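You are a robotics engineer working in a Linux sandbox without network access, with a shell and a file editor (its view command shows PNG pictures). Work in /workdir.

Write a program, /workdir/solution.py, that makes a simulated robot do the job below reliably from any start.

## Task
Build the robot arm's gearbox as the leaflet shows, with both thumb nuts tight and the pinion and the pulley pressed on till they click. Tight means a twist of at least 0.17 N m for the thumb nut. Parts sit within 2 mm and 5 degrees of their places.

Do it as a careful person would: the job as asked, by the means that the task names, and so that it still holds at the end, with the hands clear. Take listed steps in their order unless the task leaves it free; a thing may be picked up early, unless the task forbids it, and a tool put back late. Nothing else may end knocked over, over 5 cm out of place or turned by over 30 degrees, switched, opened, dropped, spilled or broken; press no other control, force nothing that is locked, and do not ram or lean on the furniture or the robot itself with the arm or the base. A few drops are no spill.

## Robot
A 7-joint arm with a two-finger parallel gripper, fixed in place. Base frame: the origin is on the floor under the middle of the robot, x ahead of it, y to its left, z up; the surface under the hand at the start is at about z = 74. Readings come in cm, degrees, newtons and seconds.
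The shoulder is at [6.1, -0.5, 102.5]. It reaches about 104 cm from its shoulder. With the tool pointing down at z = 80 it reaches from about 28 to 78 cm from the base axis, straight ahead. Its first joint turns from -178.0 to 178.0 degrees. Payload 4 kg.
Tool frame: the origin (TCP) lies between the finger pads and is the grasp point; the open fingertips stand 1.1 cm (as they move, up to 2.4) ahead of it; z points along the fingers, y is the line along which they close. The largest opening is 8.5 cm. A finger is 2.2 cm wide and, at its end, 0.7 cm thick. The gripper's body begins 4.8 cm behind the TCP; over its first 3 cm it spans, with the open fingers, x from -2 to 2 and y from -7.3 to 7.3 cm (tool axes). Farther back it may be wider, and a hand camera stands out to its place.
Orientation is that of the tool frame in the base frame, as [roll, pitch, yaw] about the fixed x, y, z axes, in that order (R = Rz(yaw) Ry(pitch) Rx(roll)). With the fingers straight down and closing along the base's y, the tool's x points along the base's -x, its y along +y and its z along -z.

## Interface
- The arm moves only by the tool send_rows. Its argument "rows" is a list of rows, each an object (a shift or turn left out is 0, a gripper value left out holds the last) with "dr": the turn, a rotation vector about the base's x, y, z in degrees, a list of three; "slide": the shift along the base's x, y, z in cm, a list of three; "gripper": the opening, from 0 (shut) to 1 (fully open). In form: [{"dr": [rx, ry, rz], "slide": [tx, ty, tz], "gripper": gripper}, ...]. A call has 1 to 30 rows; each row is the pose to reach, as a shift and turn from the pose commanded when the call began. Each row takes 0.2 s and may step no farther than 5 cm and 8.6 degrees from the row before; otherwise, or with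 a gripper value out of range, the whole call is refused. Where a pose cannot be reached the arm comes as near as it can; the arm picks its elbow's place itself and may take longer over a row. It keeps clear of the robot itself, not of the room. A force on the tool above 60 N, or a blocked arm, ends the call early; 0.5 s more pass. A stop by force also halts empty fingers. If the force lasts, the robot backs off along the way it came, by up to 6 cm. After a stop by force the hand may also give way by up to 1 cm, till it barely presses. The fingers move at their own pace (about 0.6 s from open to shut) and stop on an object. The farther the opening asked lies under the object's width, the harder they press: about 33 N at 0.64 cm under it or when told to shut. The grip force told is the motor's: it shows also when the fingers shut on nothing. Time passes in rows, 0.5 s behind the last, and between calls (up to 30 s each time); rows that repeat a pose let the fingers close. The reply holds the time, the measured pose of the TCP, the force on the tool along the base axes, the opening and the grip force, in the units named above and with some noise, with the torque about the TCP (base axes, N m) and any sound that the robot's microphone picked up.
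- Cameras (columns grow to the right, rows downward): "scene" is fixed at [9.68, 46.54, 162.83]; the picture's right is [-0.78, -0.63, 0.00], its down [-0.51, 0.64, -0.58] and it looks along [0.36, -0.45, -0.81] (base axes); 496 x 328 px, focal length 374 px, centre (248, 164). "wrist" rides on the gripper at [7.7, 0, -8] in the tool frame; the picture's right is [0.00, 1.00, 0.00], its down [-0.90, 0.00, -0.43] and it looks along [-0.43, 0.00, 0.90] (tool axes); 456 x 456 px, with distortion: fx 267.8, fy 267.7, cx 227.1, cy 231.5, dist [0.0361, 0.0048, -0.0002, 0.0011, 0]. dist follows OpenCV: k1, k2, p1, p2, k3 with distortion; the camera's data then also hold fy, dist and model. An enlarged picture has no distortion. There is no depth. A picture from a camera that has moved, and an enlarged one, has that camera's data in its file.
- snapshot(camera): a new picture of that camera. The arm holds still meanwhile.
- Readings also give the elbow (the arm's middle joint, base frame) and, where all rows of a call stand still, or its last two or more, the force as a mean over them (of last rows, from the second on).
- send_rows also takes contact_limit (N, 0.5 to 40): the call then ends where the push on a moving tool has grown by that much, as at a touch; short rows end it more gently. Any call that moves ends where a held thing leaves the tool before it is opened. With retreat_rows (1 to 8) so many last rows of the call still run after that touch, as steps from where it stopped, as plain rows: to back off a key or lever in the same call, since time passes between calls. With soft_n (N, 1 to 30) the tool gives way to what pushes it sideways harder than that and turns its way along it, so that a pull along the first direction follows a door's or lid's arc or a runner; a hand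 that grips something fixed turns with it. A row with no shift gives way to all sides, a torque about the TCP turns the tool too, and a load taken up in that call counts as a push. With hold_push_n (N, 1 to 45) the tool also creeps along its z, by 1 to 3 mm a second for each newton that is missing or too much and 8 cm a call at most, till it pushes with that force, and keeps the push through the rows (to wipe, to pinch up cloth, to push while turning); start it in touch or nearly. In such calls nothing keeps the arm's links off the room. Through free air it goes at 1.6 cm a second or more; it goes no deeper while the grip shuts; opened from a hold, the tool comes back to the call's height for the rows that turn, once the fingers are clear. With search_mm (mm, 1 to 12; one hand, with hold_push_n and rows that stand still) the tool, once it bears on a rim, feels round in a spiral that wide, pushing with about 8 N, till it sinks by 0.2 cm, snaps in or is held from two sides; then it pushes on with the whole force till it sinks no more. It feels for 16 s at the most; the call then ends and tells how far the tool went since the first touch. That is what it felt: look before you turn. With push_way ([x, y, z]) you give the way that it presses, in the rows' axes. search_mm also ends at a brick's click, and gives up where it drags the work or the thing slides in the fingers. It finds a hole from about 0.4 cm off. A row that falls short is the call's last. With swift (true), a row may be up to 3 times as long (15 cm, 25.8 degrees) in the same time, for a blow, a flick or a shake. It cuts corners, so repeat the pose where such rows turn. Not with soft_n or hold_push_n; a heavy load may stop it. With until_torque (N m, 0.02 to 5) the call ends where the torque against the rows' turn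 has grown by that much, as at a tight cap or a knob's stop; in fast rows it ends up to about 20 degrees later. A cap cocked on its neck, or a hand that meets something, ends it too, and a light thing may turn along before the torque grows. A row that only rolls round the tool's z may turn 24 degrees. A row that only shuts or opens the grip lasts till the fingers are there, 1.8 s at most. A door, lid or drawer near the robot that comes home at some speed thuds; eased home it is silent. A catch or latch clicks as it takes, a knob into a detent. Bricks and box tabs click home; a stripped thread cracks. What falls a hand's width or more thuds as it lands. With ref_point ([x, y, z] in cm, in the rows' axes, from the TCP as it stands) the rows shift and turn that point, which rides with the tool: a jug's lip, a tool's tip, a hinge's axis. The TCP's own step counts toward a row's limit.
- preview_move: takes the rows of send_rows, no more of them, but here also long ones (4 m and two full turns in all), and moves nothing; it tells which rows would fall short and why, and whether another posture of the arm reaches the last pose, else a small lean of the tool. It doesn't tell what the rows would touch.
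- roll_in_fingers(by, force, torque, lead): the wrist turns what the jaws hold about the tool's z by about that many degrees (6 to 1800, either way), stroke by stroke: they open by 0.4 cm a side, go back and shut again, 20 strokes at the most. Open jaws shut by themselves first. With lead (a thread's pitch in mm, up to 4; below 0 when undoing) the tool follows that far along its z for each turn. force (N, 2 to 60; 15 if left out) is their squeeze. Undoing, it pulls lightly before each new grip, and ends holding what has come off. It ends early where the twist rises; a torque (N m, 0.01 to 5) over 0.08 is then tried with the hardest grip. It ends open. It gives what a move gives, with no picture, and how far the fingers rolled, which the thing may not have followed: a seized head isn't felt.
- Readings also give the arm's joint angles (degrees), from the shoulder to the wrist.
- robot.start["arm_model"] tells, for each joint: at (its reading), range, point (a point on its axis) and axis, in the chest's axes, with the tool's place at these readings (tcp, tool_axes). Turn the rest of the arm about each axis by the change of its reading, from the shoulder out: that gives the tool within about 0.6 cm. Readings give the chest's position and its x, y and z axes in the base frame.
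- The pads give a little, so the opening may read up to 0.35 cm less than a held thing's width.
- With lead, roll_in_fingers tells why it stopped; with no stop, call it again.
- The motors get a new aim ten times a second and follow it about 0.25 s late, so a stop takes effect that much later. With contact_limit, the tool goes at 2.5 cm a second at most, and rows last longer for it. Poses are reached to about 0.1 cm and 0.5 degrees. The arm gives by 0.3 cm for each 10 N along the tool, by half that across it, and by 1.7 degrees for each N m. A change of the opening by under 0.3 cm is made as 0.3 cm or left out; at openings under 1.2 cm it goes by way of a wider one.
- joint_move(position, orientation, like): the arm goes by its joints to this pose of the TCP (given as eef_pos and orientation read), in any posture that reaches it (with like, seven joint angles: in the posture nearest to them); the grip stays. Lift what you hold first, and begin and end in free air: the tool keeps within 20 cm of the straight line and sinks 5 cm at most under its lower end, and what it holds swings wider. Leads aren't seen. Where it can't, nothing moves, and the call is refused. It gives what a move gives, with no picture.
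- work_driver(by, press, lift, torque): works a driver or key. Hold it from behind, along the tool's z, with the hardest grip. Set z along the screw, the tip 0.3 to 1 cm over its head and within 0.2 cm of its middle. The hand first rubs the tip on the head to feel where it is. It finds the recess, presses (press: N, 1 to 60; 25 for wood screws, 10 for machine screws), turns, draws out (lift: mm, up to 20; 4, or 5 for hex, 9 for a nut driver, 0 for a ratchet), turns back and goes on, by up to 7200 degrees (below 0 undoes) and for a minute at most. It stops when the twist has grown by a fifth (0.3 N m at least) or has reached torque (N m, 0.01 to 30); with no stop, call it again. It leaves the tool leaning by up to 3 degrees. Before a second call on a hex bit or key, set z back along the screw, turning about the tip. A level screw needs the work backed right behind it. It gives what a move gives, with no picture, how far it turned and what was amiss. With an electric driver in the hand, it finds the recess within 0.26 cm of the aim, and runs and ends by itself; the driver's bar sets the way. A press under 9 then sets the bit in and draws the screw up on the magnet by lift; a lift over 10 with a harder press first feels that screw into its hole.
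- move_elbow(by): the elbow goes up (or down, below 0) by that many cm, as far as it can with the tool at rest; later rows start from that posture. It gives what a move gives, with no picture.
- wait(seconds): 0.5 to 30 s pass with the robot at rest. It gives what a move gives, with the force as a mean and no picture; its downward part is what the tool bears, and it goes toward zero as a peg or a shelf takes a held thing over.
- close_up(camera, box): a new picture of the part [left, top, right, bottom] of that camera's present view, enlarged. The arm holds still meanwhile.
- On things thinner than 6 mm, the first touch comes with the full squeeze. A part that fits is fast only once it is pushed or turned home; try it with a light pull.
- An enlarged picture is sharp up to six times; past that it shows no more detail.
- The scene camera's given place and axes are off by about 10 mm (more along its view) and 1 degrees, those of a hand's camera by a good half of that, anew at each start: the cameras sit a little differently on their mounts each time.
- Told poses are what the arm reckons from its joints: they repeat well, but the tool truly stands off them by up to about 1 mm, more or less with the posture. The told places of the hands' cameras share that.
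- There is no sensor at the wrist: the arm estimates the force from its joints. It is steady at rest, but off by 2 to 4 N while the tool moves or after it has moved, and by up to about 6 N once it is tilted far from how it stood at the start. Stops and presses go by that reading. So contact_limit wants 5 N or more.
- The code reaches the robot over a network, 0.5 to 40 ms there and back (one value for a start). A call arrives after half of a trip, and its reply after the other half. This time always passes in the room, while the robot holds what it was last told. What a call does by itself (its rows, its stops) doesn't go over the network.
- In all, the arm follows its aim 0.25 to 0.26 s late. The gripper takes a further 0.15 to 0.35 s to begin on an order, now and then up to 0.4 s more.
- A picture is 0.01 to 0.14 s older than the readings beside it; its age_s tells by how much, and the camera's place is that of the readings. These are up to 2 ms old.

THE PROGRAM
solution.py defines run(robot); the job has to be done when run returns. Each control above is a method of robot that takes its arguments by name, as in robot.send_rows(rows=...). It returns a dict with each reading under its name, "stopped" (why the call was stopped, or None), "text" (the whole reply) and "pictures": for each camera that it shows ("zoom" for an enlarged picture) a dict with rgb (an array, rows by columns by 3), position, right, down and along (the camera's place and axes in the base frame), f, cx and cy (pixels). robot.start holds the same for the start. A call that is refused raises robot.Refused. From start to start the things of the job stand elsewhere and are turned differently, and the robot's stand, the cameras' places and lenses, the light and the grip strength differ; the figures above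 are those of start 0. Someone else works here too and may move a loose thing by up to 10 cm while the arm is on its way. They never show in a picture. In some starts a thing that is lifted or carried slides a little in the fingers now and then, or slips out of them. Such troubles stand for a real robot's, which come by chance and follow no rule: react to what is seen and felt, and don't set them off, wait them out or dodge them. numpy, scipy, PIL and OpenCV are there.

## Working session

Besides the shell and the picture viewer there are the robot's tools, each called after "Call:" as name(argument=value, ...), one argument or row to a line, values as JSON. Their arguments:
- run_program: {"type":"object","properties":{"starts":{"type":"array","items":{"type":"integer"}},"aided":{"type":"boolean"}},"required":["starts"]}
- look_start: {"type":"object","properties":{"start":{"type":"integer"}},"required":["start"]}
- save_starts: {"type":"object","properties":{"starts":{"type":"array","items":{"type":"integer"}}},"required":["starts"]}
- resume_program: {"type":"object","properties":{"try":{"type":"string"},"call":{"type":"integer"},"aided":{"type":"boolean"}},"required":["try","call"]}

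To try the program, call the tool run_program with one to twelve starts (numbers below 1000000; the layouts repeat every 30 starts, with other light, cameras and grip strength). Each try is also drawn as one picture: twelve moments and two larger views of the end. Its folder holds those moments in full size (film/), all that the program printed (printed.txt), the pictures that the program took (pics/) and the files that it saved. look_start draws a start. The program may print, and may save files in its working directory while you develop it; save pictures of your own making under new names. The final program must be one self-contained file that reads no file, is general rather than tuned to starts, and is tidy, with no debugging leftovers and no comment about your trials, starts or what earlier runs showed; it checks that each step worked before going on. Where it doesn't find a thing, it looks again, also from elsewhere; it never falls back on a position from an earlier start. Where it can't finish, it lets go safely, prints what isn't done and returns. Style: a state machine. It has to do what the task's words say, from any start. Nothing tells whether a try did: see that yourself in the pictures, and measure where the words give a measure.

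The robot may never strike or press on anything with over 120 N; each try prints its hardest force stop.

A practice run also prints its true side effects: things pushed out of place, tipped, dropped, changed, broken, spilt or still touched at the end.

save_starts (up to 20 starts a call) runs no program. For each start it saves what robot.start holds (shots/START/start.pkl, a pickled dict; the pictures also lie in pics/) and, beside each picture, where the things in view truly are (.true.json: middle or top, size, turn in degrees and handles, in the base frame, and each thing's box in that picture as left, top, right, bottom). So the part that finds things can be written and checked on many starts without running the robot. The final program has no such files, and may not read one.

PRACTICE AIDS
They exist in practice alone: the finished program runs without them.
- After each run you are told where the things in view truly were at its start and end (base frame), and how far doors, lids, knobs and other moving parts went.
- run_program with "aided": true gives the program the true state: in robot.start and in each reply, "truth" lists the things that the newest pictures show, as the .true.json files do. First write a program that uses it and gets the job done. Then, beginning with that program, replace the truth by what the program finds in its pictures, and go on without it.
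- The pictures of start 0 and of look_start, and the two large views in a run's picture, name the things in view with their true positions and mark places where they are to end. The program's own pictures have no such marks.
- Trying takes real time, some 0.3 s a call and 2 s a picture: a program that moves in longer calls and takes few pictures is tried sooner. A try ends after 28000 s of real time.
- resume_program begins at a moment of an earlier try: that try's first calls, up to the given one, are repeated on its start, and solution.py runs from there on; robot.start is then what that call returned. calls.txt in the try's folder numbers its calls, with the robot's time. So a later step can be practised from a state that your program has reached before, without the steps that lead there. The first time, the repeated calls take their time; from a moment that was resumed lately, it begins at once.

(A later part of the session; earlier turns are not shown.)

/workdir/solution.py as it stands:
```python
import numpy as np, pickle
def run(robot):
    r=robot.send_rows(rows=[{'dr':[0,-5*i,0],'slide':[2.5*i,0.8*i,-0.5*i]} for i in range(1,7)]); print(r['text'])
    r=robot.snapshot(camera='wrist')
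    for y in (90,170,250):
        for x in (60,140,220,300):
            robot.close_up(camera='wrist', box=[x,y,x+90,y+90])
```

View /workdir/pics/leaf.png

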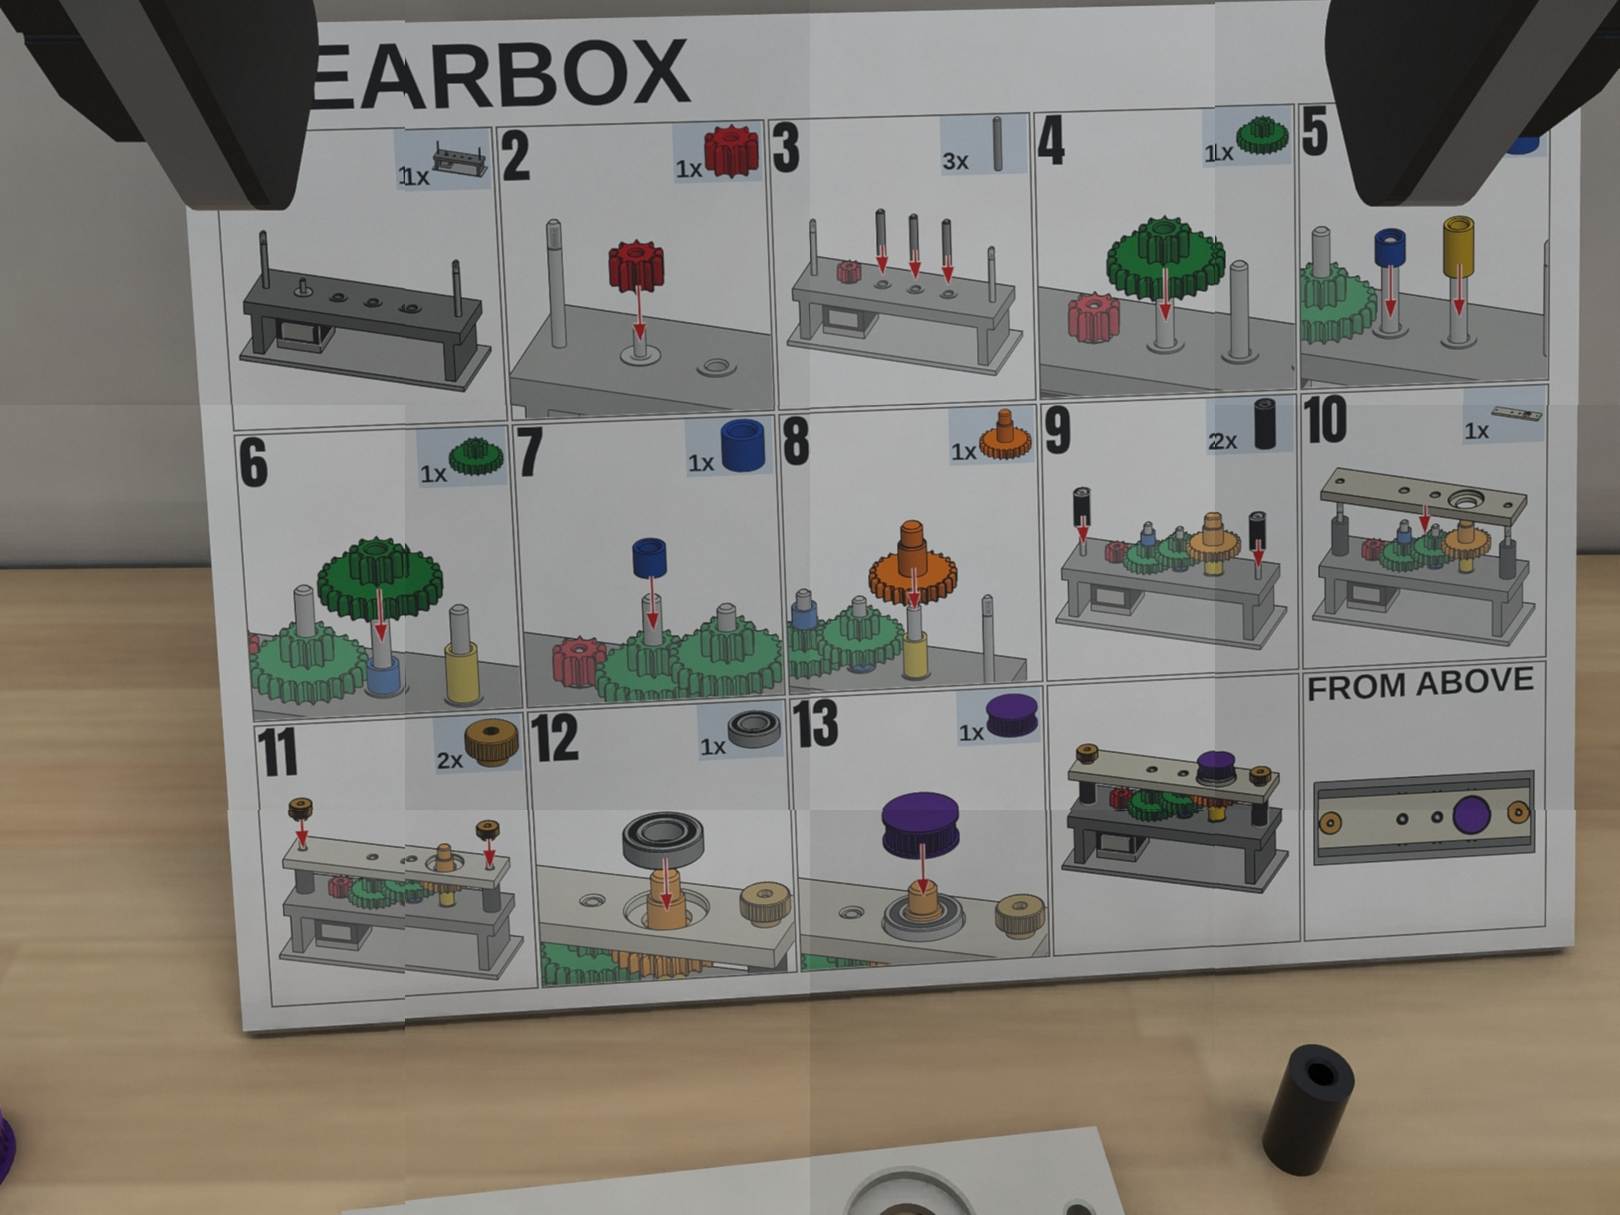

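```bash
cd /workdir; cat > lay.py <<'EOF'
import json,pickle,numpy as np,cv2
for s in range(20):
    d=pickle.load(open(f'shots/{s}/start.pkl','rb'))
    T={}
    for c in('scene','wrist'):
        for t in json.load(open(f'shots/{s}/pics/000_{c}.true.json'))['things']:
            T[(t['name'],tuple(t['centre']))]=t
    print('---',s,d['eef_pos'],d['orientation'],d['chest position'],d['joint angles'],'scene',d['pictures']['scene']['position'],d['pictures']['scene']['f'],d['pictures']['scene']['rgb'].shape,'wf',d['pictures']['wrist']['f'],d['pictures']['wrist']['rgb'].shape)
    print('   '+'; '.join(f"{t['name'][:3]+t['name'].split()[-1][:3]} {t['centre'][0]},{t['centre'][1]}"+(f" y{t['yaw']} z{t['foot_top_z']}" if 'gearbox' in t['name'] else '') for t in T.values()))
ims=[cv2.resize(cv2.imread(f'shots/{s}/pics/000_scene.png'),(496,328)) for s in range(20)]
cv2.imwrite('pics/scenes.png',np.vstack([np.hstack(ims[i*4:i*4+4]) for i in range(5)]))
ims=[cv2.resize(cv2.imread(f'shots/{s}/pics/000_wrist.png'),(400,400)) for s in range(20)]
cv2.imwrite('pics/wrists.png',np.vstack([np.hstack(ims[i*5:i*5+5]) for i in range(4)]))
EOF
python3 lay.py
```

```text
--- 0 [45.56, -6.75, 111.63] [-180.0, 0.1, -179.8] [0.0, 0.01, 102.47] [6.1, 11.9, 20.7, 80.7, -4.2, 88.1, -165.6] scene [  9.68  46.54 162.83] 374.1 (328, 496, 3) wf 267.8 (456, 456, 3)
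   geafra 52.5,3.0 y-90.0 z[74.0, 86.1]; steaxl 58.2,-18.2; steaxl 58.5,-22.6; steaxl 58.8,-27.0; dougea 41.6,31.2; dougea 47.5,20.3; outgea 51.6,34.3; shospa 67.8,-25.0; shospa 47.9,-19.4; lonspa 40.4,-4.3; pilpil 71.6,-16.4; pilpil 52.8,-15.6; geabri 68.3,-0.6 y-84.0 z[74.0, 75.0]; balbea 50.9,42.2; motpin 69.8,29.9; thunut 56.2,22.4
--- 1 [47.95, -25.57, 102.19] [180.0, 0.0, -180.0] [0.01, -0.0, 102.48] [-10.8, 28.0, 33.9, 78.0, -15.4, 78.7, -135.4] scene [ -4.01 -63.34 140.43] 385.0 (328, 496, 3) wf 267.8 (456, 456, 3)
   geafra 52.5,-2.0 y-90.0 z[74.0, 86.1]; steaxl 53.8,-19.6; steaxl 55.7,-23.6; steaxl 57.5,-27.6; dougea 78.4,30.4; dougea 66.3,21.9; outgea 64.0,11.2; shospa 38.3,3.7; shospa 38.0,-35.6; lonspa 35.1,-21.4; pilpil 66.3,-28.8; pilpil 56.2,-38.2; geabri 68.7,-3.5 y-66.0 z[74.0, 75.0]; balbea 74.9,22.8; motpin 38.1,-2.4; thunut 62.8,-36.3
--- 2 [42.87, -16.51, 109.36] [-180.0, 0.0, -180.0] [-0.0, 0.01, 102.48] [-0.8, 13.1, 30.7, 84.2, -6.7, 84.5, -148.5] scene [  5.87  77.59 149.98] 384.8 (328, 496, 3) wf 267.8 (456, 456, 3)
   geafra 43.4,35.0 y172.0 z[74.0, 86.1]; steaxl 48.4,15.4; steaxl 49.3,11.1; steaxl 50.2,6.8; dougea 73.1,38.5; dougea 51.9,54.3; outgea 45.9,24.1; shospa 37.0,25.0; lonspa 30.7,11.3; pilpil 63.3,20.7; pilpil 59.6,27.6; geabri 65.3,35.8 y-89.0 z[74.0, 75.0]; balbea 41.2,49.7; motpin 55.8,63.3; thunut 63.3,4.8; thunut 58.8,5.8
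--- 3 [44.51, -11.7, 106.55] [-180.0, 0.0, 179.9] [0.0, -0.01, 102.48] [6.1, 13.4, 29.9, 88.9, -6.7, 79.4, -155.7] scene [ 20.91  57.78 162.9 ] 400.1 (328, 496, 3) wf 267.8 (456, 456, 3)
   geafra 57.5,13.0 y-90.0 z[74.0, 86.1]; steaxl 48.2,6.9; steaxl 45.5,3.4; steaxl 42.9,-0.2; dougea 48.3,32.3; dougea 79.5,43.2; outgea 63.8,34.7; shospa 73.0,-10.4; shospa 44.6,-6.7; lonspa 47.4,-13.6; pilpil 67.0,16.1; pilpil 60.7,-8.0; geabri 77.1,25.5 y93.0 z[74.0, 75.0]; balbea 37.9,31.1; motpin 47.3,14.6; thunut 70.5,0.7
--- 4 [41.16, 20.48, 109.51] [-180.0, 0.0, -180.0] [-0.02, 0.02, 102.48] [6.3, 15.6, -32.1, 81.7, 8.3, 85.0, 141.7] scene [ 21.14 -56.94 146.92] 449.0 (328, 496, 3) wf 267.8 (456, 456, 3)
   geafra 56.9,3.8 y-2.0 z[74.0, 86.1]; steaxl 61.8,-4.1; steaxl 61.8,-8.5; steaxl 61.9,-12.9; dougea 48.7,20.7; dougea 53.9,31.3; outgea 59.5,40.8; shospa 66.3,15.7; shospa 71.7,-24.7; lonspa 70.9,-32.4; pilpil 49.4,-15.5; pilpil 51.1,-6.7; geabri 72.6,6.6 y-91.0 z[74.0, 75.0]; balbea 60.7,14.3; motpin 84.9,28.6; thunut 46.8,-4.4
--- 5 [23.41, 39.56, 103.76] [-180.0, 0.0, -180.0] [-0.01, 0.01, 102.47] [65.7, 17.7, -0.5, 86.8, 0.1, 75.5, 113.8] scene [ 13.36 -34.48 155.92] 445.7 (328, 496, 3) wf 267.8 (456, 456, 3)
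   geafra 48.0,20.6 y159.0 z[74.0, 86.1]; steaxl 54.2,1.2; steaxl 54.7,-3.2; steaxl 55.2,-7.6; dougea 41.4,34.4; dougea 63.3,41.1; outgea 42.7,57.0; shospa 49.3,32.3; shospa 62.6,-19.8; lonspa 45.6,-8.3; pilpil 69.3,33.6; pilpil 70.0,1.4; geabri 71.9,15.0 y-92.0 z[74.0, 75.0]; balbea 60.1,55.9; motpin 53.6,37.0; thunut 64.9,5.2
--- 6 [41.79, 19.18, 111.27] [180.0, -0.1, 179.8] [0.0, -0.0, 102.48] [6.3, 14.9, -29.5, 78.9, 7.2, 88.1, 144.7] scene [ 10.99  66.97 152.53] 442.2 (328, 496, 3) wf 267.8 (456, 456, 3)
   geafra 45.9,18.4 y-89.0 z[74.0, 86.1]; steaxl 56.4,7.5; steaxl 57.7,3.3; steaxl 59.1,-0.9; dougea 44.2,38.2; dougea 58.6,27.8; outgea 50.7,48.3; shospa 53.3,16.4; shospa 58.5,21.2; lonspa 60.9,-8.6; pilpil 68.9,3.9; pilpil 64.5,-16.7; geabri 66.0,18.0 y-90.0 z[74.0, 75.0]; balbea 73.0,15.1; motpin 73.7,31.5; thunut 66.1,35.6
--- 7 [38.31, 25.45, 111.35] [-180.0, 0.0, -180.0] [0.02, -0.0, 102.49] [34.8, 13.5, -4.3, 78.6, 1.0, 87.9, 140.9] scene [ 19.48 -57.96 141.73] 450.6 (328, 496, 3) wf 267.8 (456, 456, 3)
   geafra 52.5,8.0 y-90.0 z[74.0, 86.1]; steaxl 48.2,-9.6; steaxl 47.8,-14.0; steaxl 47.3,-18.4; dougea 34.6,25.5; dougea 57.9,25.9; outgea 64.0,39.6; shospa 62.1,-13.7; shospa 60.2,-2.1; lonspa 73.2,-12.8; pilpil 61.1,8.8; pilpil 37.6,8.7; geabri 69.2,3.2 y-85.0 z[74.0, 75.0]; balbea 68.5,26.2; motpin 44.1,20.9; thunut 57.5,-12.3
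--- 8 [42.46, 17.8, 103.02] [180.0, 0.1, -179.9] [0.0, 0.01, 102.46] [-2.1, 18.3, -37.7, 91.8, 11.6, 73.8, 142.6] scene [ 31.1   79.16 134.52] 429.0 (328, 496, 3) wf 267.8 (456, 456, 3)
   geafra 48.4,35.3 y176.0 z[74.0, 86.1]; steaxl 54.7,-10.6; steaxl 55.6,-14.9; steaxl 56.5,-19.3; dougea 51.7,13.2; dougea 34.5,20.3; outgea 51.1,3.4; shospa 46.1,-7.8; shospa 70.5,-12.7; lonspa 65.4,-19.3; pilpil 49.5,-25.7; pilpil 72.7,1.4; geabri 62.3,13.5 y-95.0 z[74.0, 75.0]; balbea 35.8,5.7; motpin 71.6,21.0; thunut 66.4,-7.9
--- 9 [23.13, 38.86, 103.4] [179.9, 0.0, -180.0] [0.02, -0.01, 102.48] [66.2, 16.8, 0.3, 88.7, -0.1, 74.4, 114.1] scene [ 32.83 -50.5  150.03] 426.3 (328, 496, 3) wf 267.8 (456, 456, 3)
   geafra 52.5,13.0 y-90.0 z[74.0, 86.1]; steaxl 49.2,-6.2; steaxl 48.9,-10.6; steaxl 48.6,-15.0; dougea 51.3,32.5; dougea 39.3,11.2; outgea 63.4,46.2; shospa 37.3,-9.5; shospa 44.7,4.8; lonspa 60.6,-0.2; pilpil 66.1,-1.1; pilpil 73.4,6.8; geabri 64.2,14.5 y-92.0 z[74.0, 75.0]; balbea 66.5,39.0; motpin 47.8,41.3; thunut 77.9,-11.8
--- 10 [36.1, -28.49, 111.19] [-180.0, 0.0, -180.0] [0.0, -0.01, 102.51] [-30.0, 13.8, 18.4, 78.9, -4.3, 88.0, -132.0] scene [ 22.62  78.01 140.33] 409.7 (328, 496, 3) wf 267.8 (456, 456, 3)
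   geafra 60.2,8.5 y89.0 z[74.0, 86.1]; steaxl 54.3,-10.1; steaxl 53.3,-14.4; steaxl 52.2,-18.7; dougea 43.8,5.0; dougea 56.5,27.1; outgea 83.2,38.4; shospa 37.9,-12.6; shospa 51.7,8.6; lonspa 68.9,-5.4; pilpil 59.5,-19.4; pilpil 73.4,-20.9; geabri 71.0,8.0 y-90.0 z[74.0, 75.0]; balbea 47.9,19.9; motpin 64.6,32.0; thunut 69.1,-16.3
--- 11 [39.0, 24.37, 111.7] [180.0, 0.0, -180.0] [-0.01, -0.0, 102.49] [31.4, 13.4, -6.5, 78.1, 1.5, 88.5, 142.2] scene [ 38.12  74.55 154.93] 443.4 (328, 496, 3) wf 267.8 (456, 456, 3)
   geafra 49.9,12.8 y-19.0 z[74.0, 86.1]; steaxl 53.3,0.6; steaxl 52.8,-3.8; steaxl 52.3,-8.1; dougea 48.3,25.5; dougea 72.7,30.7; outgea 68.7,41.8; shospa 65.2,2.3; shospa 45.7,-19.0; lonspa 61.6,-2.1; pilpil 66.0,18.8; pilpil 62.5,-13.8; geabri 70.9,0.8 y-85.0 z[74.0, 75.0]; balbea 72.9,22.3; motpin 64.8,27.5; thunut 42.0,-1.7
--- 12 [42.77, -14.3, 108.08] [179.9, -0.1, 180.0] [-0.0, 0.0, 102.47] [8.7, 12.6, 38.6, 88.1, -7.9, 82.2, -149.8] scene [  1.56  58.04 139.56] 416.7 (328, 496, 3) wf 267.8 (456, 456, 3)
   geafra 55.1,5.2 y176.0 z[74.0, 86.1]; steaxl 49.3,-11.1; steaxl 50.4,-15.4; steaxl 51.5,-19.7; dougea 49.1,37.1; dougea 49.4,15.4; outgea 73.1,6.5; shospa 42.3,-20.1; shospa 64.4,-13.4; lonspa 64.8,-3.4; pilpil 70.9,-3.3; pilpil 65.0,-23.3; geabri 69.1,18.0 y0.0 z[74.0, 75.0]; balbea 76.6,32.9; motpin 55.3,23.4; thunut 64.0,-18.4
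--- 13 [41.57, 17.01, 102.55] [180.0, 0.0, 179.9] [0.01, -0.01, 102.49] [-3.5, 17.0, -38.0, 94.3, 10.8, 72.5, 143.4] scene [ 34.26 -62.2  144.23] 377.1 (328, 496, 3) wf 267.8 (456, 456, 3)
   geafra 51.5,1.5 y-94.0 z[74.0, 86.1]; steaxl 51.8,-14.1; steaxl 50.7,-18.3; steaxl 49.5,-22.6; dougea 72.0,20.6; dougea 76.4,10.6; outgea 48.6,29.5; shospa 68.2,4.5; shospa 53.6,-29.0; lonspa 43.2,-20.6; pilpil 79.6,-19.2; pilpil 77.5,-12.8; geabri 66.8,-9.7 y-115.0 z[74.0, 75.0]; balbea 56.6,23.0; motpin 70.5,27.5; thunut 68.5,-28.9
--- 14 [49.42, -22.59, 104.63] [180.0, 0.0, 180.0] [-0.0, -0.01, 102.49] [-6.8, 27.0, 34.5, 74.9, -15.1, 82.5, -139.7] scene [  1.13 -38.82 141.77] 409.9 (328, 496, 3) wf 267.8 (456, 456, 3)
   geafra 47.7,15.2 y126.0 z[74.0, 86.1]; steaxl 63.0,3.1; steaxl 62.9,-1.3; steaxl 62.9,-5.7; dougea 67.1,54.5; dougea 59.4,48.1; outgea 38.5,33.3; shospa 72.5,-5.2; lonspa 36.8,-4.6; pilpil 43.6,-2.5; pilpil 69.5,2.4; geabri 65.7,19.6 y-90.0 z[74.0, 75.0]; balbea 67.0,36.2; motpin 60.1,29.7; thunut 70.7,-8.9; thunut 55.5,-2.9
--- 15 [44.92, -9.71, 106.99] [180.0, -0.1, -180.0] [0.0, -0.0, 102.48] [1.0, 12.7, 19.5, 88.1, -4.2, 80.0, -161.2] scene [  7.6   60.81 148.13] 450.6 (328, 496, 3) wf 267.8 (456, 456, 3)
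   geafra 45.3,8.4 y-166.0 z[74.0, 86.1]; steaxl 64.0,-3.5; steaxl 63.1,-7.8; steaxl 62.3,-12.1; dougea 47.7,34.0; dougea 87.2,36.3; outgea 66.5,37.1; shospa 50.4,19.9; shospa 54.9,-11.1; lonspa 41.9,-11.9; pilpil 69.2,-5.9; pilpil 47.2,-19.9; geabri 69.8,14.7 y-94.0 z[74.0, 75.0]; balbea 60.0,5.0; motpin 71.7,43.5; thunut 72.3,-15.0
--- 16 [44.69, 10.94, 111.75] [180.0, 0.1, 180.0] [-0.0, 0.0, 102.5] [-26.2, 21.8, -63.0, 78.3, 19.3, 91.2, 145.4] scene [ 33.53  69.   158.98] 392.3 (328, 496, 3) wf 267.8 (456, 456, 3)
   geafra 59.7,9.2 y75.0 z[74.0, 86.1]; steaxl 51.2,-12.4; steaxl 52.8,-16.5; steaxl 54.5,-20.5; dougea 47.9,20.3; dougea 50.9,43.4; outgea 63.2,46.9; shospa 42.9,-17.7; shospa 44.6,0.9; lonspa 67.0,-20.3; pilpil 61.6,-12.9; pilpil 77.7,-5.3; geabri 72.8,8.5 y-79.0 z[74.0, 75.0]; balbea 78.9,33.0; motpin 54.4,37.5; thunut 73.2,-6.8
--- 17 [39.38, 24.95, 101.21] [-180.0, 0.0, 180.0] [-0.0, -0.01, 102.49] [21.8, 18.0, -19.9, 92.5, 6.4, 70.6, 137.0] scene [ 17.51 -35.43 166.64] 417.2 (328, 496, 3) wf 267.8 (456, 456, 3)
   geafra 43.5,10.9 y171.0 z[74.0, 86.1]; steaxl 37.3,-2.0; steaxl 38.9,-6.1; steaxl 40.5,-10.2; dougea 53.4,24.9; dougea 44.0,41.0; outgea 59.2,52.9; shospa 57.2,8.7; shospa 50.8,19.0; lonspa 68.6,-1.5; pilpil 60.4,23.4; pilpil 68.3,-12.9; geabri 53.9,-21.0 y106.0 z[74.0, 75.0]; balbea 64.7,14.4; motpin 34.4,22.2; thunut 64.5,-5.8
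--- 18 [35.18, 34.9, 102.46] [-180.0, 0.0, -179.9] [0.0, -0.01, 102.48] [49.7, 21.1, -0.2, 84.2, 0.0, 74.7, 130.1] scene [ 22.44 -18.91 162.07] 420.2 (328, 496, 3) wf 267.8 (456, 456, 3)
   geafra 57.5,23.0 y-90.0 z[74.0, 86.1]; steaxl 66.8,7.8; steaxl 66.1,3.5; steaxl 65.3,-0.9; dougea 45.3,27.5; dougea 54.2,45.9; outgea 75.0,15.5; shospa 77.9,30.7; shospa 48.0,17.9; lonspa 47.4,12.3; pilpil 57.1,-12.3; pilpil 59.2,-6.8; geabri 66.7,24.8 y-96.0 z[74.0, 75.0]; balbea 64.9,51.2; motpin 65.2,43.9; thunut 52.6,6.0
--- 19 [45.98, -1.63, 107.77] [180.0, 0.1, 180.0] [-0.01, 0.0, 102.48] [124.7, -42.4, 80.2, 88.3, 42.2, 97.8, 139.1] scene [ 25.65  65.97 165.41] 450.6 (328, 496, 3) wf 267.8 (456, 456, 3)
   geafra 57.5,18.0 y-90.0 z[74.0, 86.1]; steaxl 59.6,-2.6; steaxl 60.0,-7.0; steaxl 60.4,-11.3; dougea 43.0,12.4; dougea 60.6,42.0; outgea 73.2,29.8; shospa 50.3,15.4; shospa 65.3,-1.7; lonspa 70.7,-4.5; pilpil 57.7,3.5; pilpil 77.4,17.2; geabri 71.3,13.1 y-90.0 z[74.0, 75.0]; balbea 45.9,21.5; motpin 41.9,32.0; thunut 69.1,-9.9
```

View /workdir/pics/scenes.png

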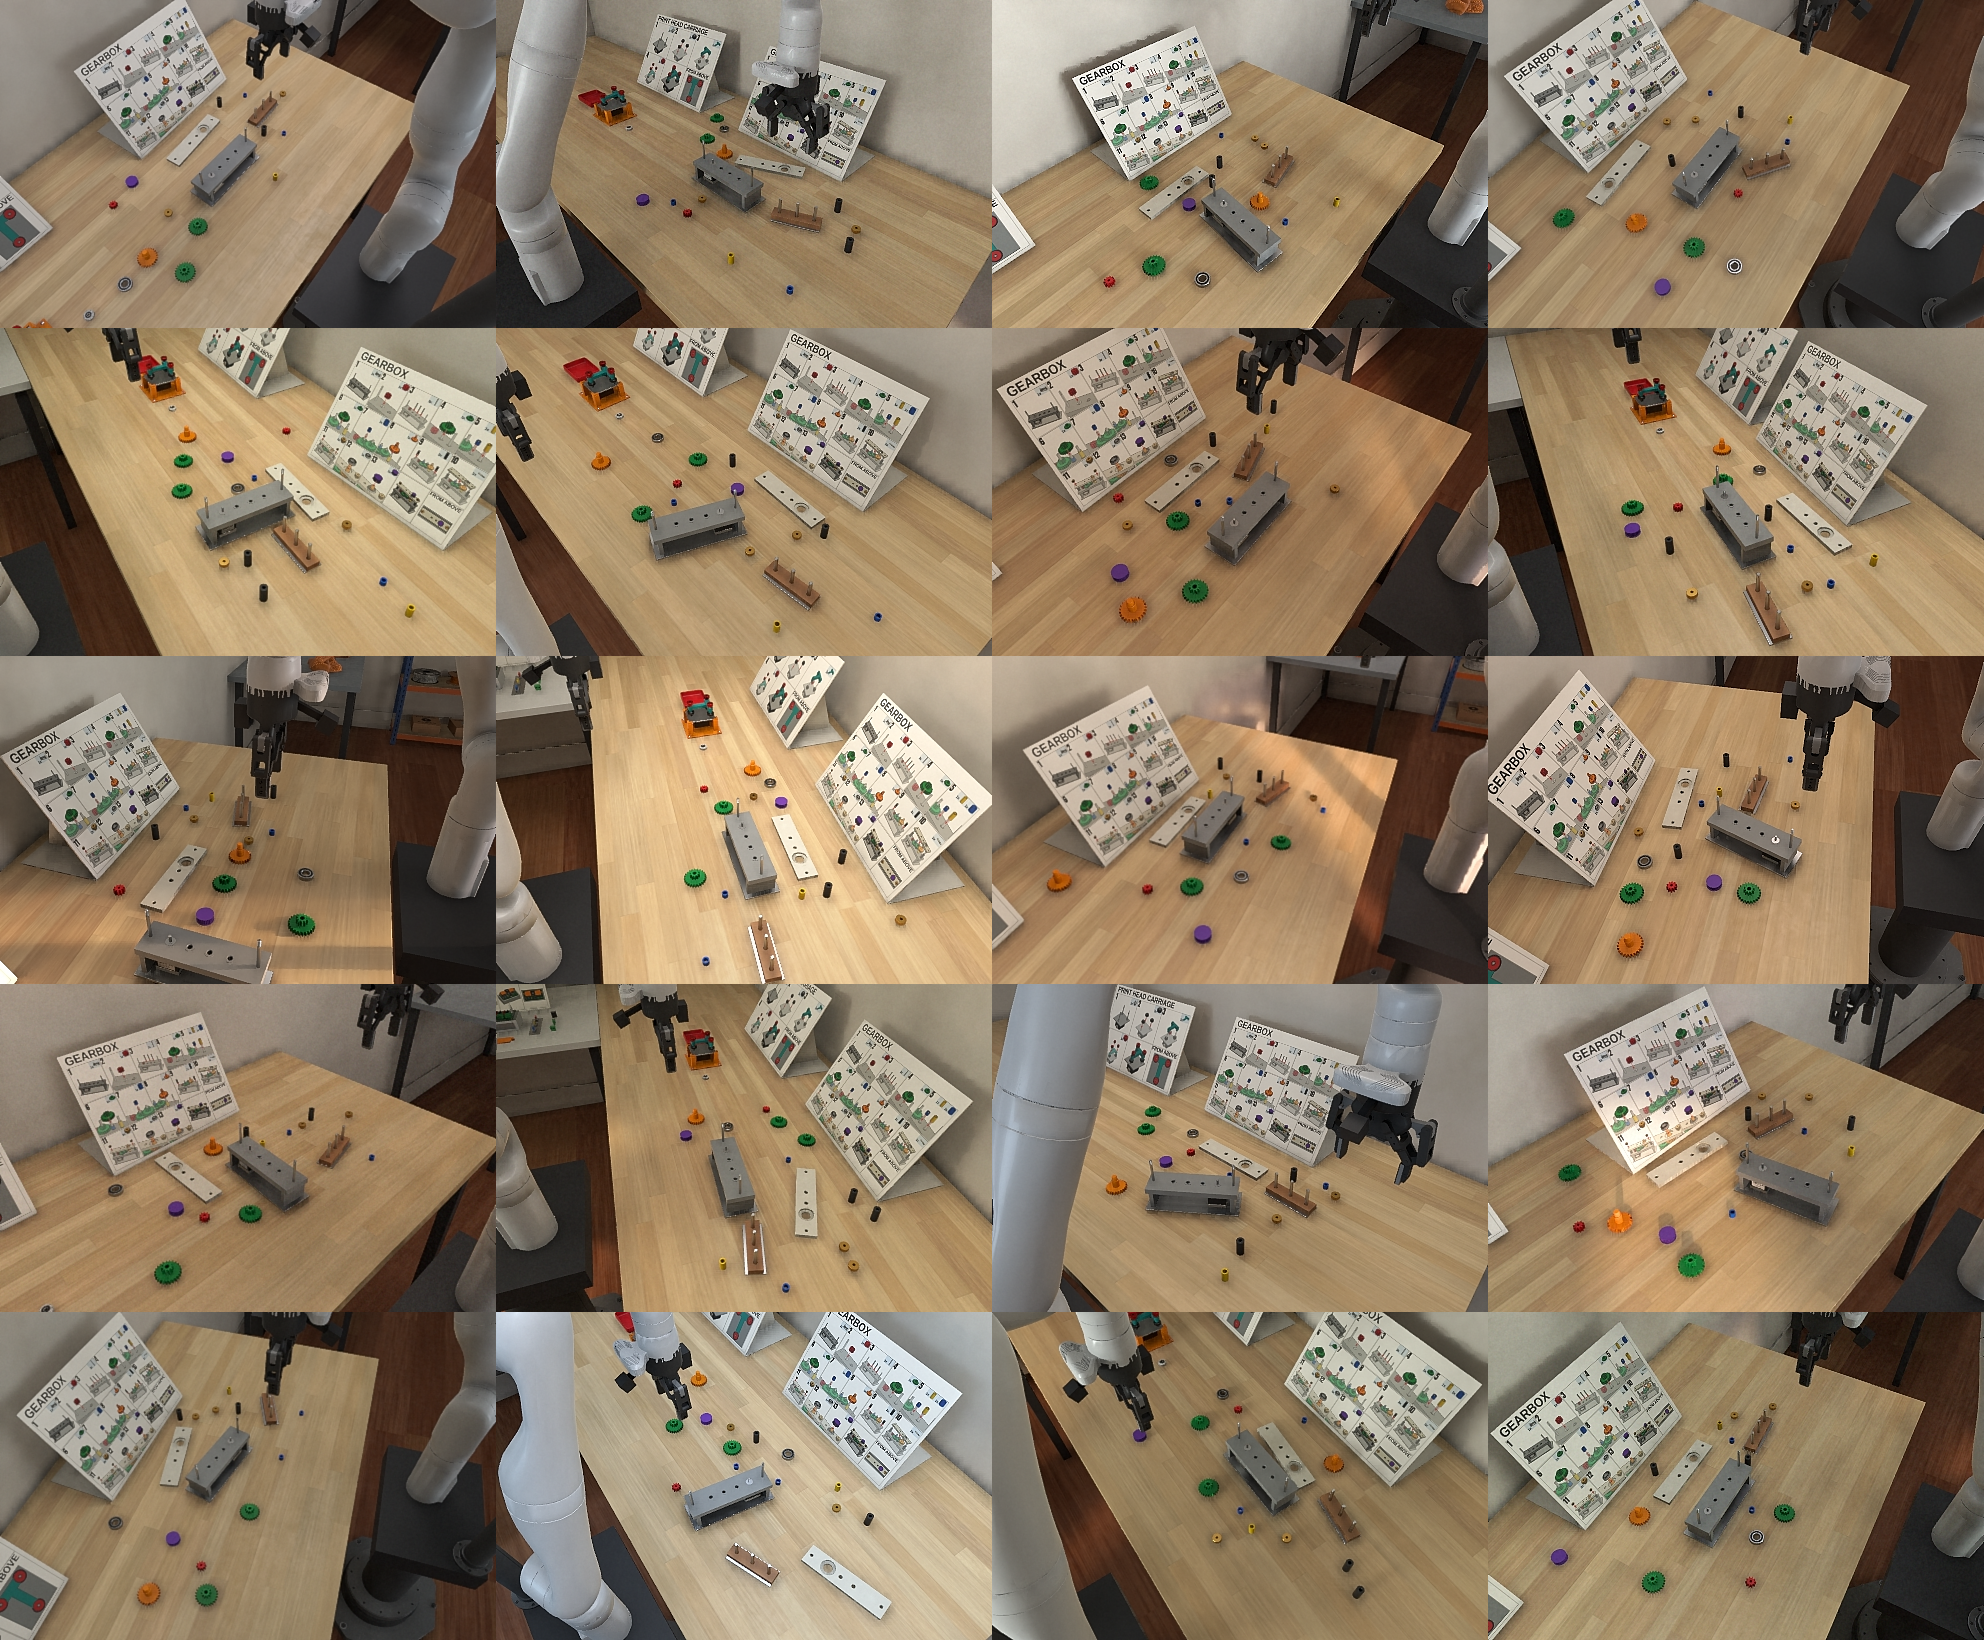

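View /workdir/pics/wrists.png

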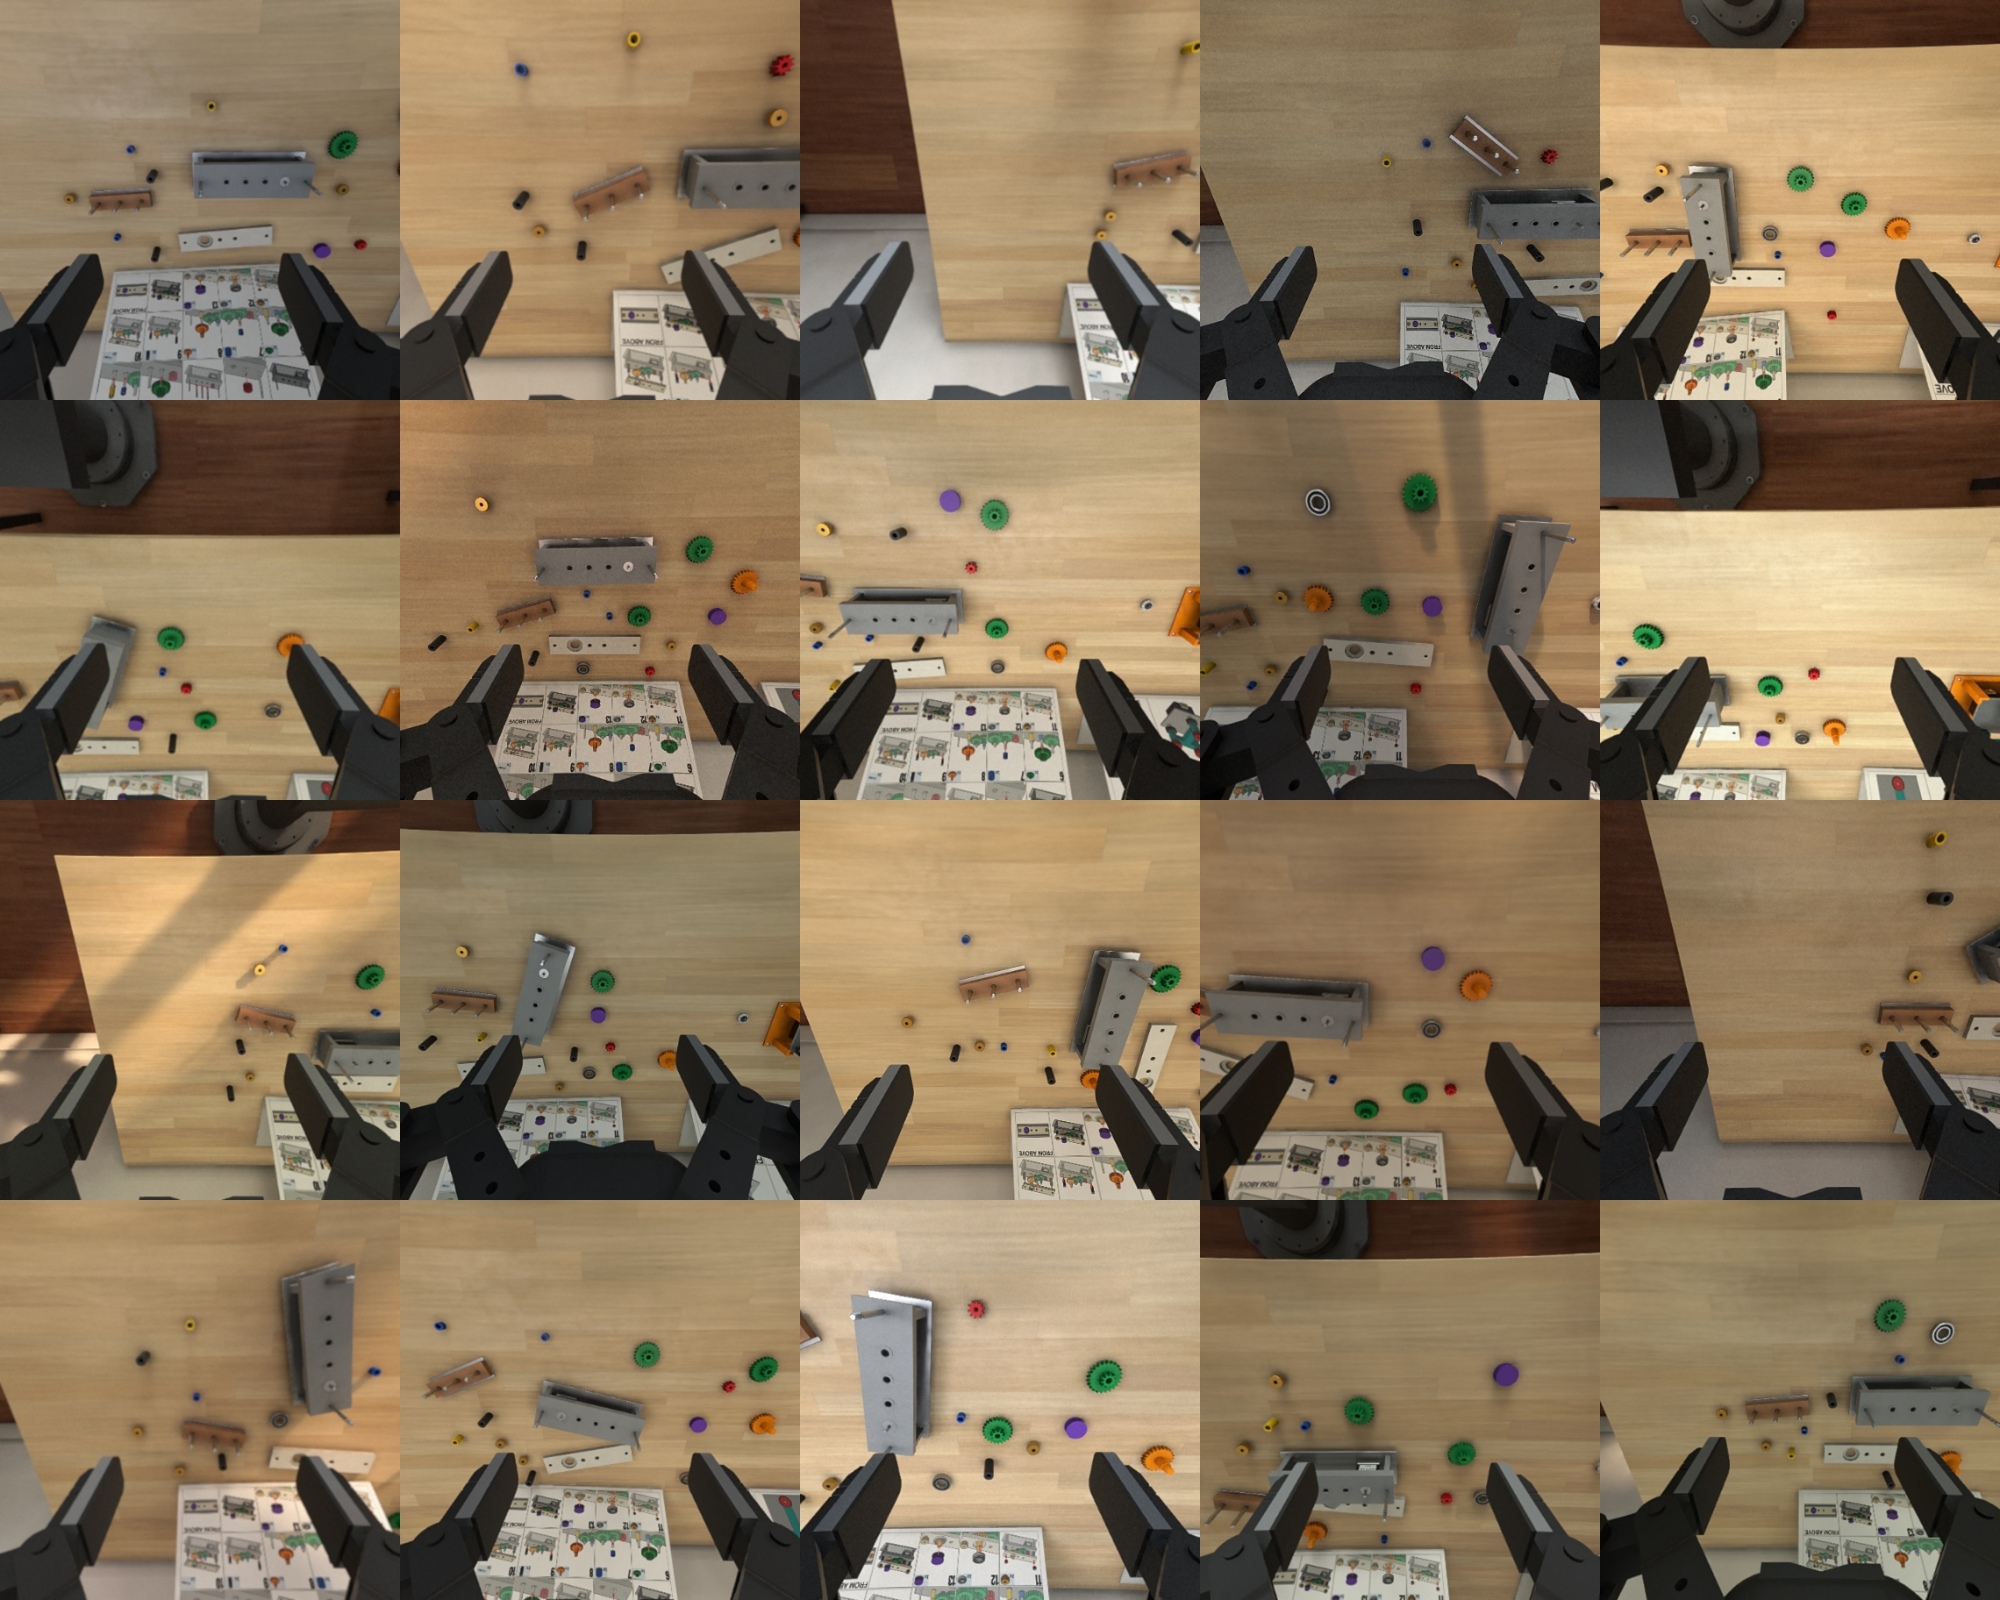

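```bash
cd /workdir; cat > k.py <<'EOF'
import pickle,numpy as np
from scipy.spatial.transform import Rotation as Ro
np.set_printoptions(precision=3,suppress=True,linewidth=200)
for s in range(20):
    d=pickle.load(open(f'shots/{s}/start.pkl','rb'))
    w=d['pictures']['wrist']
    R=Ro.from_euler('xyz',d['orientation'],degrees=True).as_matrix()
    p=np.array(d['eef_pos'])
    am=d['arm_model']
    C=np.array(d['chest axes'])
    R2=C.T@np.array(am['tool_axes']).T
    print(s,R.T@(w['position']-p),R.T@w['right'],R.T@w['along'],w['f'],w['fy'],w['cx'],w['cy'],w['dist'][:2], 'dR',np.degrees(Ro.from_matrix(R.T@R2).as_rotvec()), np.array(am['tcp'])+d['chest position']-p)
EOF
python3 k.py
```

```text
0 [ 7.646  0.017 -8.033] [-0.002  1.     0.001] [-0.431 -0.002  0.902] 267.8 267.7 227.1 231.5 [0.036 0.005] dR [0.029 0.003 0.045] [-0.01  0.   -0.01]
1 [ 7.74  0.04 -8.02] [ 0.001  1.    -0.   ] [-0.43   0.     0.903] 267.8 267.7 227.1 231.5 [0.036 0.005] dR [0.029 0.    0.   ] [0.01 0.01 0.  ]
2 [ 7.65 -0.02 -8.01] [ 0.001  1.    -0.   ] [-0.431  0.     0.903] 267.8 267.7 227.1 231.5 [0.036 0.005] dR [ 0.006 -0.006 -0.006] [-0.01 -0.02  0.  ]
3 [ 7.67   0.047 -8.01 ] [0.001 1.    0.001] [-0.43  -0.     0.903] 267.8 267.7 227.1 231.5 [0.036 0.005] dR [ 0.034  0.011 -0.008] [-0.02 -0.03  0.  ]
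4 [ 7.74  0.03 -8.05] [-0.002  1.     0.001] [-0.43  -0.002  0.903] 267.8 267.7 227.1 231.5 [0.036 0.005] dR [0.029 0.011 0.017] [ 0.    0.01 -0.01]
5 [ 7.65 -0.01 -8.  ] [0.001 1.    0.001] [-0.429  0.     0.903] 267.8 267.7 227.1 231.5 [0.036 0.005] dR [0.006 0.    0.   ] [ 0.01  0.01 -0.02]
6 [ 7.694  0.063 -7.997] [-0.     1.    -0.002] [-0.43   0.001  0.903] 267.8 267.7 227.1 231.5 [0.036 0.005] dR [-0.023 -0.02  -0.017] [0.02 0.   0.  ]
7 [ 7.67 -0.01 -8.02] [-0.     1.    -0.001] [-0.431  0.001  0.902] 267.8 267.7 227.1 231.5 [0.036 0.005] dR [-0.    -0.017  0.034] [ 0.01 -0.01  0.01]
8 [ 7.706 -0.087 -8.003] [ 0.001  1.    -0.001] [-0.431  0.001  0.902] 267.8 267.7 227.1 231.5 [0.036 0.005] dR [-0.006 -0.015 -0.003] [-0.01 -0.02 -0.02]
9 [ 7.68   0.044 -8.01 ] [ 0.001  1.    -0.   ] [-0.431  0.     0.902] 267.8 267.7 227.1 231.5 [0.036 0.005] dR [ 0.02  -0.011 -0.052] [ 0.05 -0.01  0.01]
10 [ 7.7  -0.03 -8.01] [ 0.  1. -0.] [-0.431  0.     0.902] 267.8 267.7 227.1 231.5 [0.036 0.005] dR [-0.    -0.029 -0.   ] [-0.02 -0.03  0.03]
11 [ 7.67  0.03 -8.01] [-0.003  1.     0.001] [-0.43  -0.002  0.902] 267.8 267.7 227.1 231.5 [0.036 0.005] dR [-0.011 -0.023  0.034] [-0.01 -0.01 -0.  ]
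12 [ 7.714  0.044 -7.996] [-0.     1.     0.002] [-0.43  -0.002  0.903] 267.8 267.7 227.1 231.5 [0.036 0.005] dR [ 0.048 -0.031  0.04 ] [-0.02  0.   -0.01]
13 [ 7.77   0.016 -7.99 ] [ 0.001  1.    -0.   ] [-0.432  0.001  0.902] 267.8 267.7 227.1 231.5 [0.036 0.005] dR [-0.006  0.011 -0.037] [ 0.   -0.02 -0.01]
14 [ 7.7   0.05 -7.99] [ 0.001  1.    -0.   ] [-0.431  0.001  0.902] 267.8 267.7 227.1 231.5 [0.036 0.005] dR [ 0.017 -0.011  0.006] [ 0.01 -0.02 -0.01]
15 [ 7.684  0.02  -8.007] [-0.  1.  0.] [-0.43  -0.001  0.903] 267.8 267.7 227.1 231.5 [0.036 0.005] dR [-0.006  0.009 -0.023] [ 0.   -0.01 -0.01]
16 [ 7.736 -0.03  -8.024] [0. 1. 0.] [-0.429 -0.     0.903] 267.8 267.7 227.1 231.5 [0.036 0.005] dR [ 0.006  0.003 -0.   ] [ 0.   -0.01  0.02]
17 [ 7.68 -0.06 -8.03] [ 0.  1. -0.] [-0.43   0.     0.903] 267.8 267.7 227.1 231.5 [0.036 0.005] dR [ 0.011  0.    -0.023] [-0.02 -0.01  0.02]
18 [ 7.66  -0.047 -8.02 ] [0. 1. 0.] [-0.43  -0.     0.903] 267.8 267.7 227.1 231.5 [0.036 0.005] dR [-0.011  0.04   0.043] [ 0.02 -0.04  0.  ]
19 [ 7.666  0.    -8.003] [-0.     1.     0.002] [-0.43  -0.002  0.903] 267.8 267.7 227.1 231.5 [0.036 0.005] dR [ 0.034 -0.009  0.023] [-0.01 -0.01 -0.01]
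```

```bash
mkdir -p /workdir/dev; cd /workdir; cat > dev/xlib.py <<'EOF'
import numpy as np, pickle, math
from scipy.spatial.transform import Rotation as Ro
np.set_printoptions(precision=3,suppress=True,linewidth=200)
CAM_P=np.array([7.7,0,-8.0]); CAM_R=np.array([[0,1,0],[-.9026,0,-.4305],[-.4305,0,.9026]]).T
def rv(v): return Ro.from_rotvec(np.radians(v)).as_matrix()
def down(yaw):
    c,s=math.cos(math.radians(yaw)),math.sin(math.radians(yaw))
    return np.array([[c,s,0],[s,-c,0],[0,0,-1.0]])
class X:
    def __init__(s,robot):
        s.robot=robot; s.log=[]; s.take(robot.start)
    def take(s,r,tag=''):
        if 'eef_pos' in r:
            s.r=r; s.p=np.array(r['eef_pos'],float); s.R=Ro.from_euler('xyz',r['orientation'],degrees=True).as_matrix(); s.q=np.array(r['joint angles'])
        s.log.append((tag,r)); return r
    def go(s,p,R=None,grip=None,step=4.5,hold=0,**kw):
        R=s.R if R is None else R
        d=np.array(p,float)-s.p; w=np.degrees(Ro.from_matrix(R@s.R.T).as_rotvec())
        n=max(1,math.ceil(np.linalg.norm(d)/step),math.ceil(np.linalg.norm(w)/8.3))
        rows=[{'slide':list(d*i/n),'dr':list(w*i/n)} for i in range(1,n+1)]
        rows+= [dict(rows[-1])]*hold
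        if grip is not None:
            for r in rows: r['gripper']=grip
        r=s.take(s.robot.send_rows(rows=rows[:30],**kw),'go')
        if r['stopped']: print('STOP',r['stopped'])
        return r
    def err(s,p,R): return s.p-p, np.degrees(Ro.from_matrix(s.R@R.T).as_rotvec())
    def jm(s,p,R,like=None):
        kw={} if like is None else {'like':list(map(float,like))}
        return s.take(s.robot.joint_move(position=list(map(float,p)),orientation=list(Ro.from_matrix(R).as_euler('xyz',degrees=True)),**kw),'jm')
    def snap(s,tag=''): return s.take(s.robot.snapshot(camera='wrist'),tag)
    def zoom(s,P,size,tag=''):
        c=CAM_R.T@(s.R.T@(np.array(P)-s.p)-CAM_P)
        u,v=227.1+267.8*c[0]/c[2],231.5+267.8*c[1]/c[2]; h=max(38,267.8*size/2/c[2])
        u=min(max(u,h),456-h); v=min(max(v,h),456-h)
        return s.take(s.robot.close_up(camera='wrist',box=[u-h,v-h,u+h,v+h]),tag)
    def view(s,P,dist,yaw,ang,tilt=0):
        # camera sees P from 'ang' degrees off the vertical
        R=down(yaw)@rv([0,-tilt,0])
        x=down(yaw)[:,0]
        cam=np.array(P)+dist*(x*math.sin(math.radians(ang))+np.array([0,0,1])*math.cos(math.radians(ang)))
        return cam-R@CAM_P,R
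    def save(s): pickle.dump(s.log,open('log.pkl','wb'))
EOF
cat > dev/e1.py <<'EOF'
def run(robot):
    a=X(robot)
    F=np.array([52.5,3,80.5])
    p,R=a.view(F,26,90,15); r=a.jm(p,R); print(r['text']); print(a.err(p,R))
    for yaw,ang,tilt,dist in [(90,15,0,26),(45,20,0,24),(0,20,0,24),(-45,25,0,30),(-90,20,0,24),(-135,0,-15,28),(-150,45,20,25)]:
        p,R=a.view(F,dist,yaw,ang,tilt); a.go(p,R); print(yaw,a.err(p,R),a.q,a.r['force']); a.go(p,R); print('   ',a.err(p,R),a.r['elbow'])
        r=a.snap('cal'); 
        a.zoom(F,12,'calz')
    print(r.keys())
    # frame close-ups
    for y in (12,7.5,4,0,-3,-6.5):
        P=np.array([52.5,y,81.5])
        p,R=a.view(P,20,-150,40,10); a.go(p,R); a.zoom(P+[0,0,1.5*(abs(y-3)>8)],8 if abs(y-3)>8 else 5,'frame')
    parts={'gear':[47.5,20.3,75],'nut':[56.2,22.4,74.7],'out':[51.6,34.3,76],'bear':[50.9,42.2,74.5],'pinion':[69.8,29.9,74.7],'pulley':[70.5,22,74.7],'bridge':[68.9,-5,75],'pillar':[71.6,-16.4,76],'axle':[58.5,-22.6,77],'short':[47.9,-19.4,74.6],'long':[40.4,-4.3,75]}
    for k,P in parts.items():
        P=np.array(P); 
        a.go([a.p[0],a.p[1],92],down(-150))
        p,R=a.view(P,18,-150,0,0); a.go([p[0],p[1],92],R); 
        if k in('bridge','gear','nut','axle','long','pillar'): p[2]+=5
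        a.go(p,R); a.zoom(P,8 if k in('gear','out','bridge','axle') else 5,k); print(k,a.err(p,R),a.q)
        p,R=a.view(P,24,-150,45,10); a.go(p,R); a.zoom(P,8 if k in('gear','out','bridge','axle') else 5,k)
    a.save()
EOF
cat dev/xlib.py dev/e1.py > solution.py
```

```text
(no output)
```

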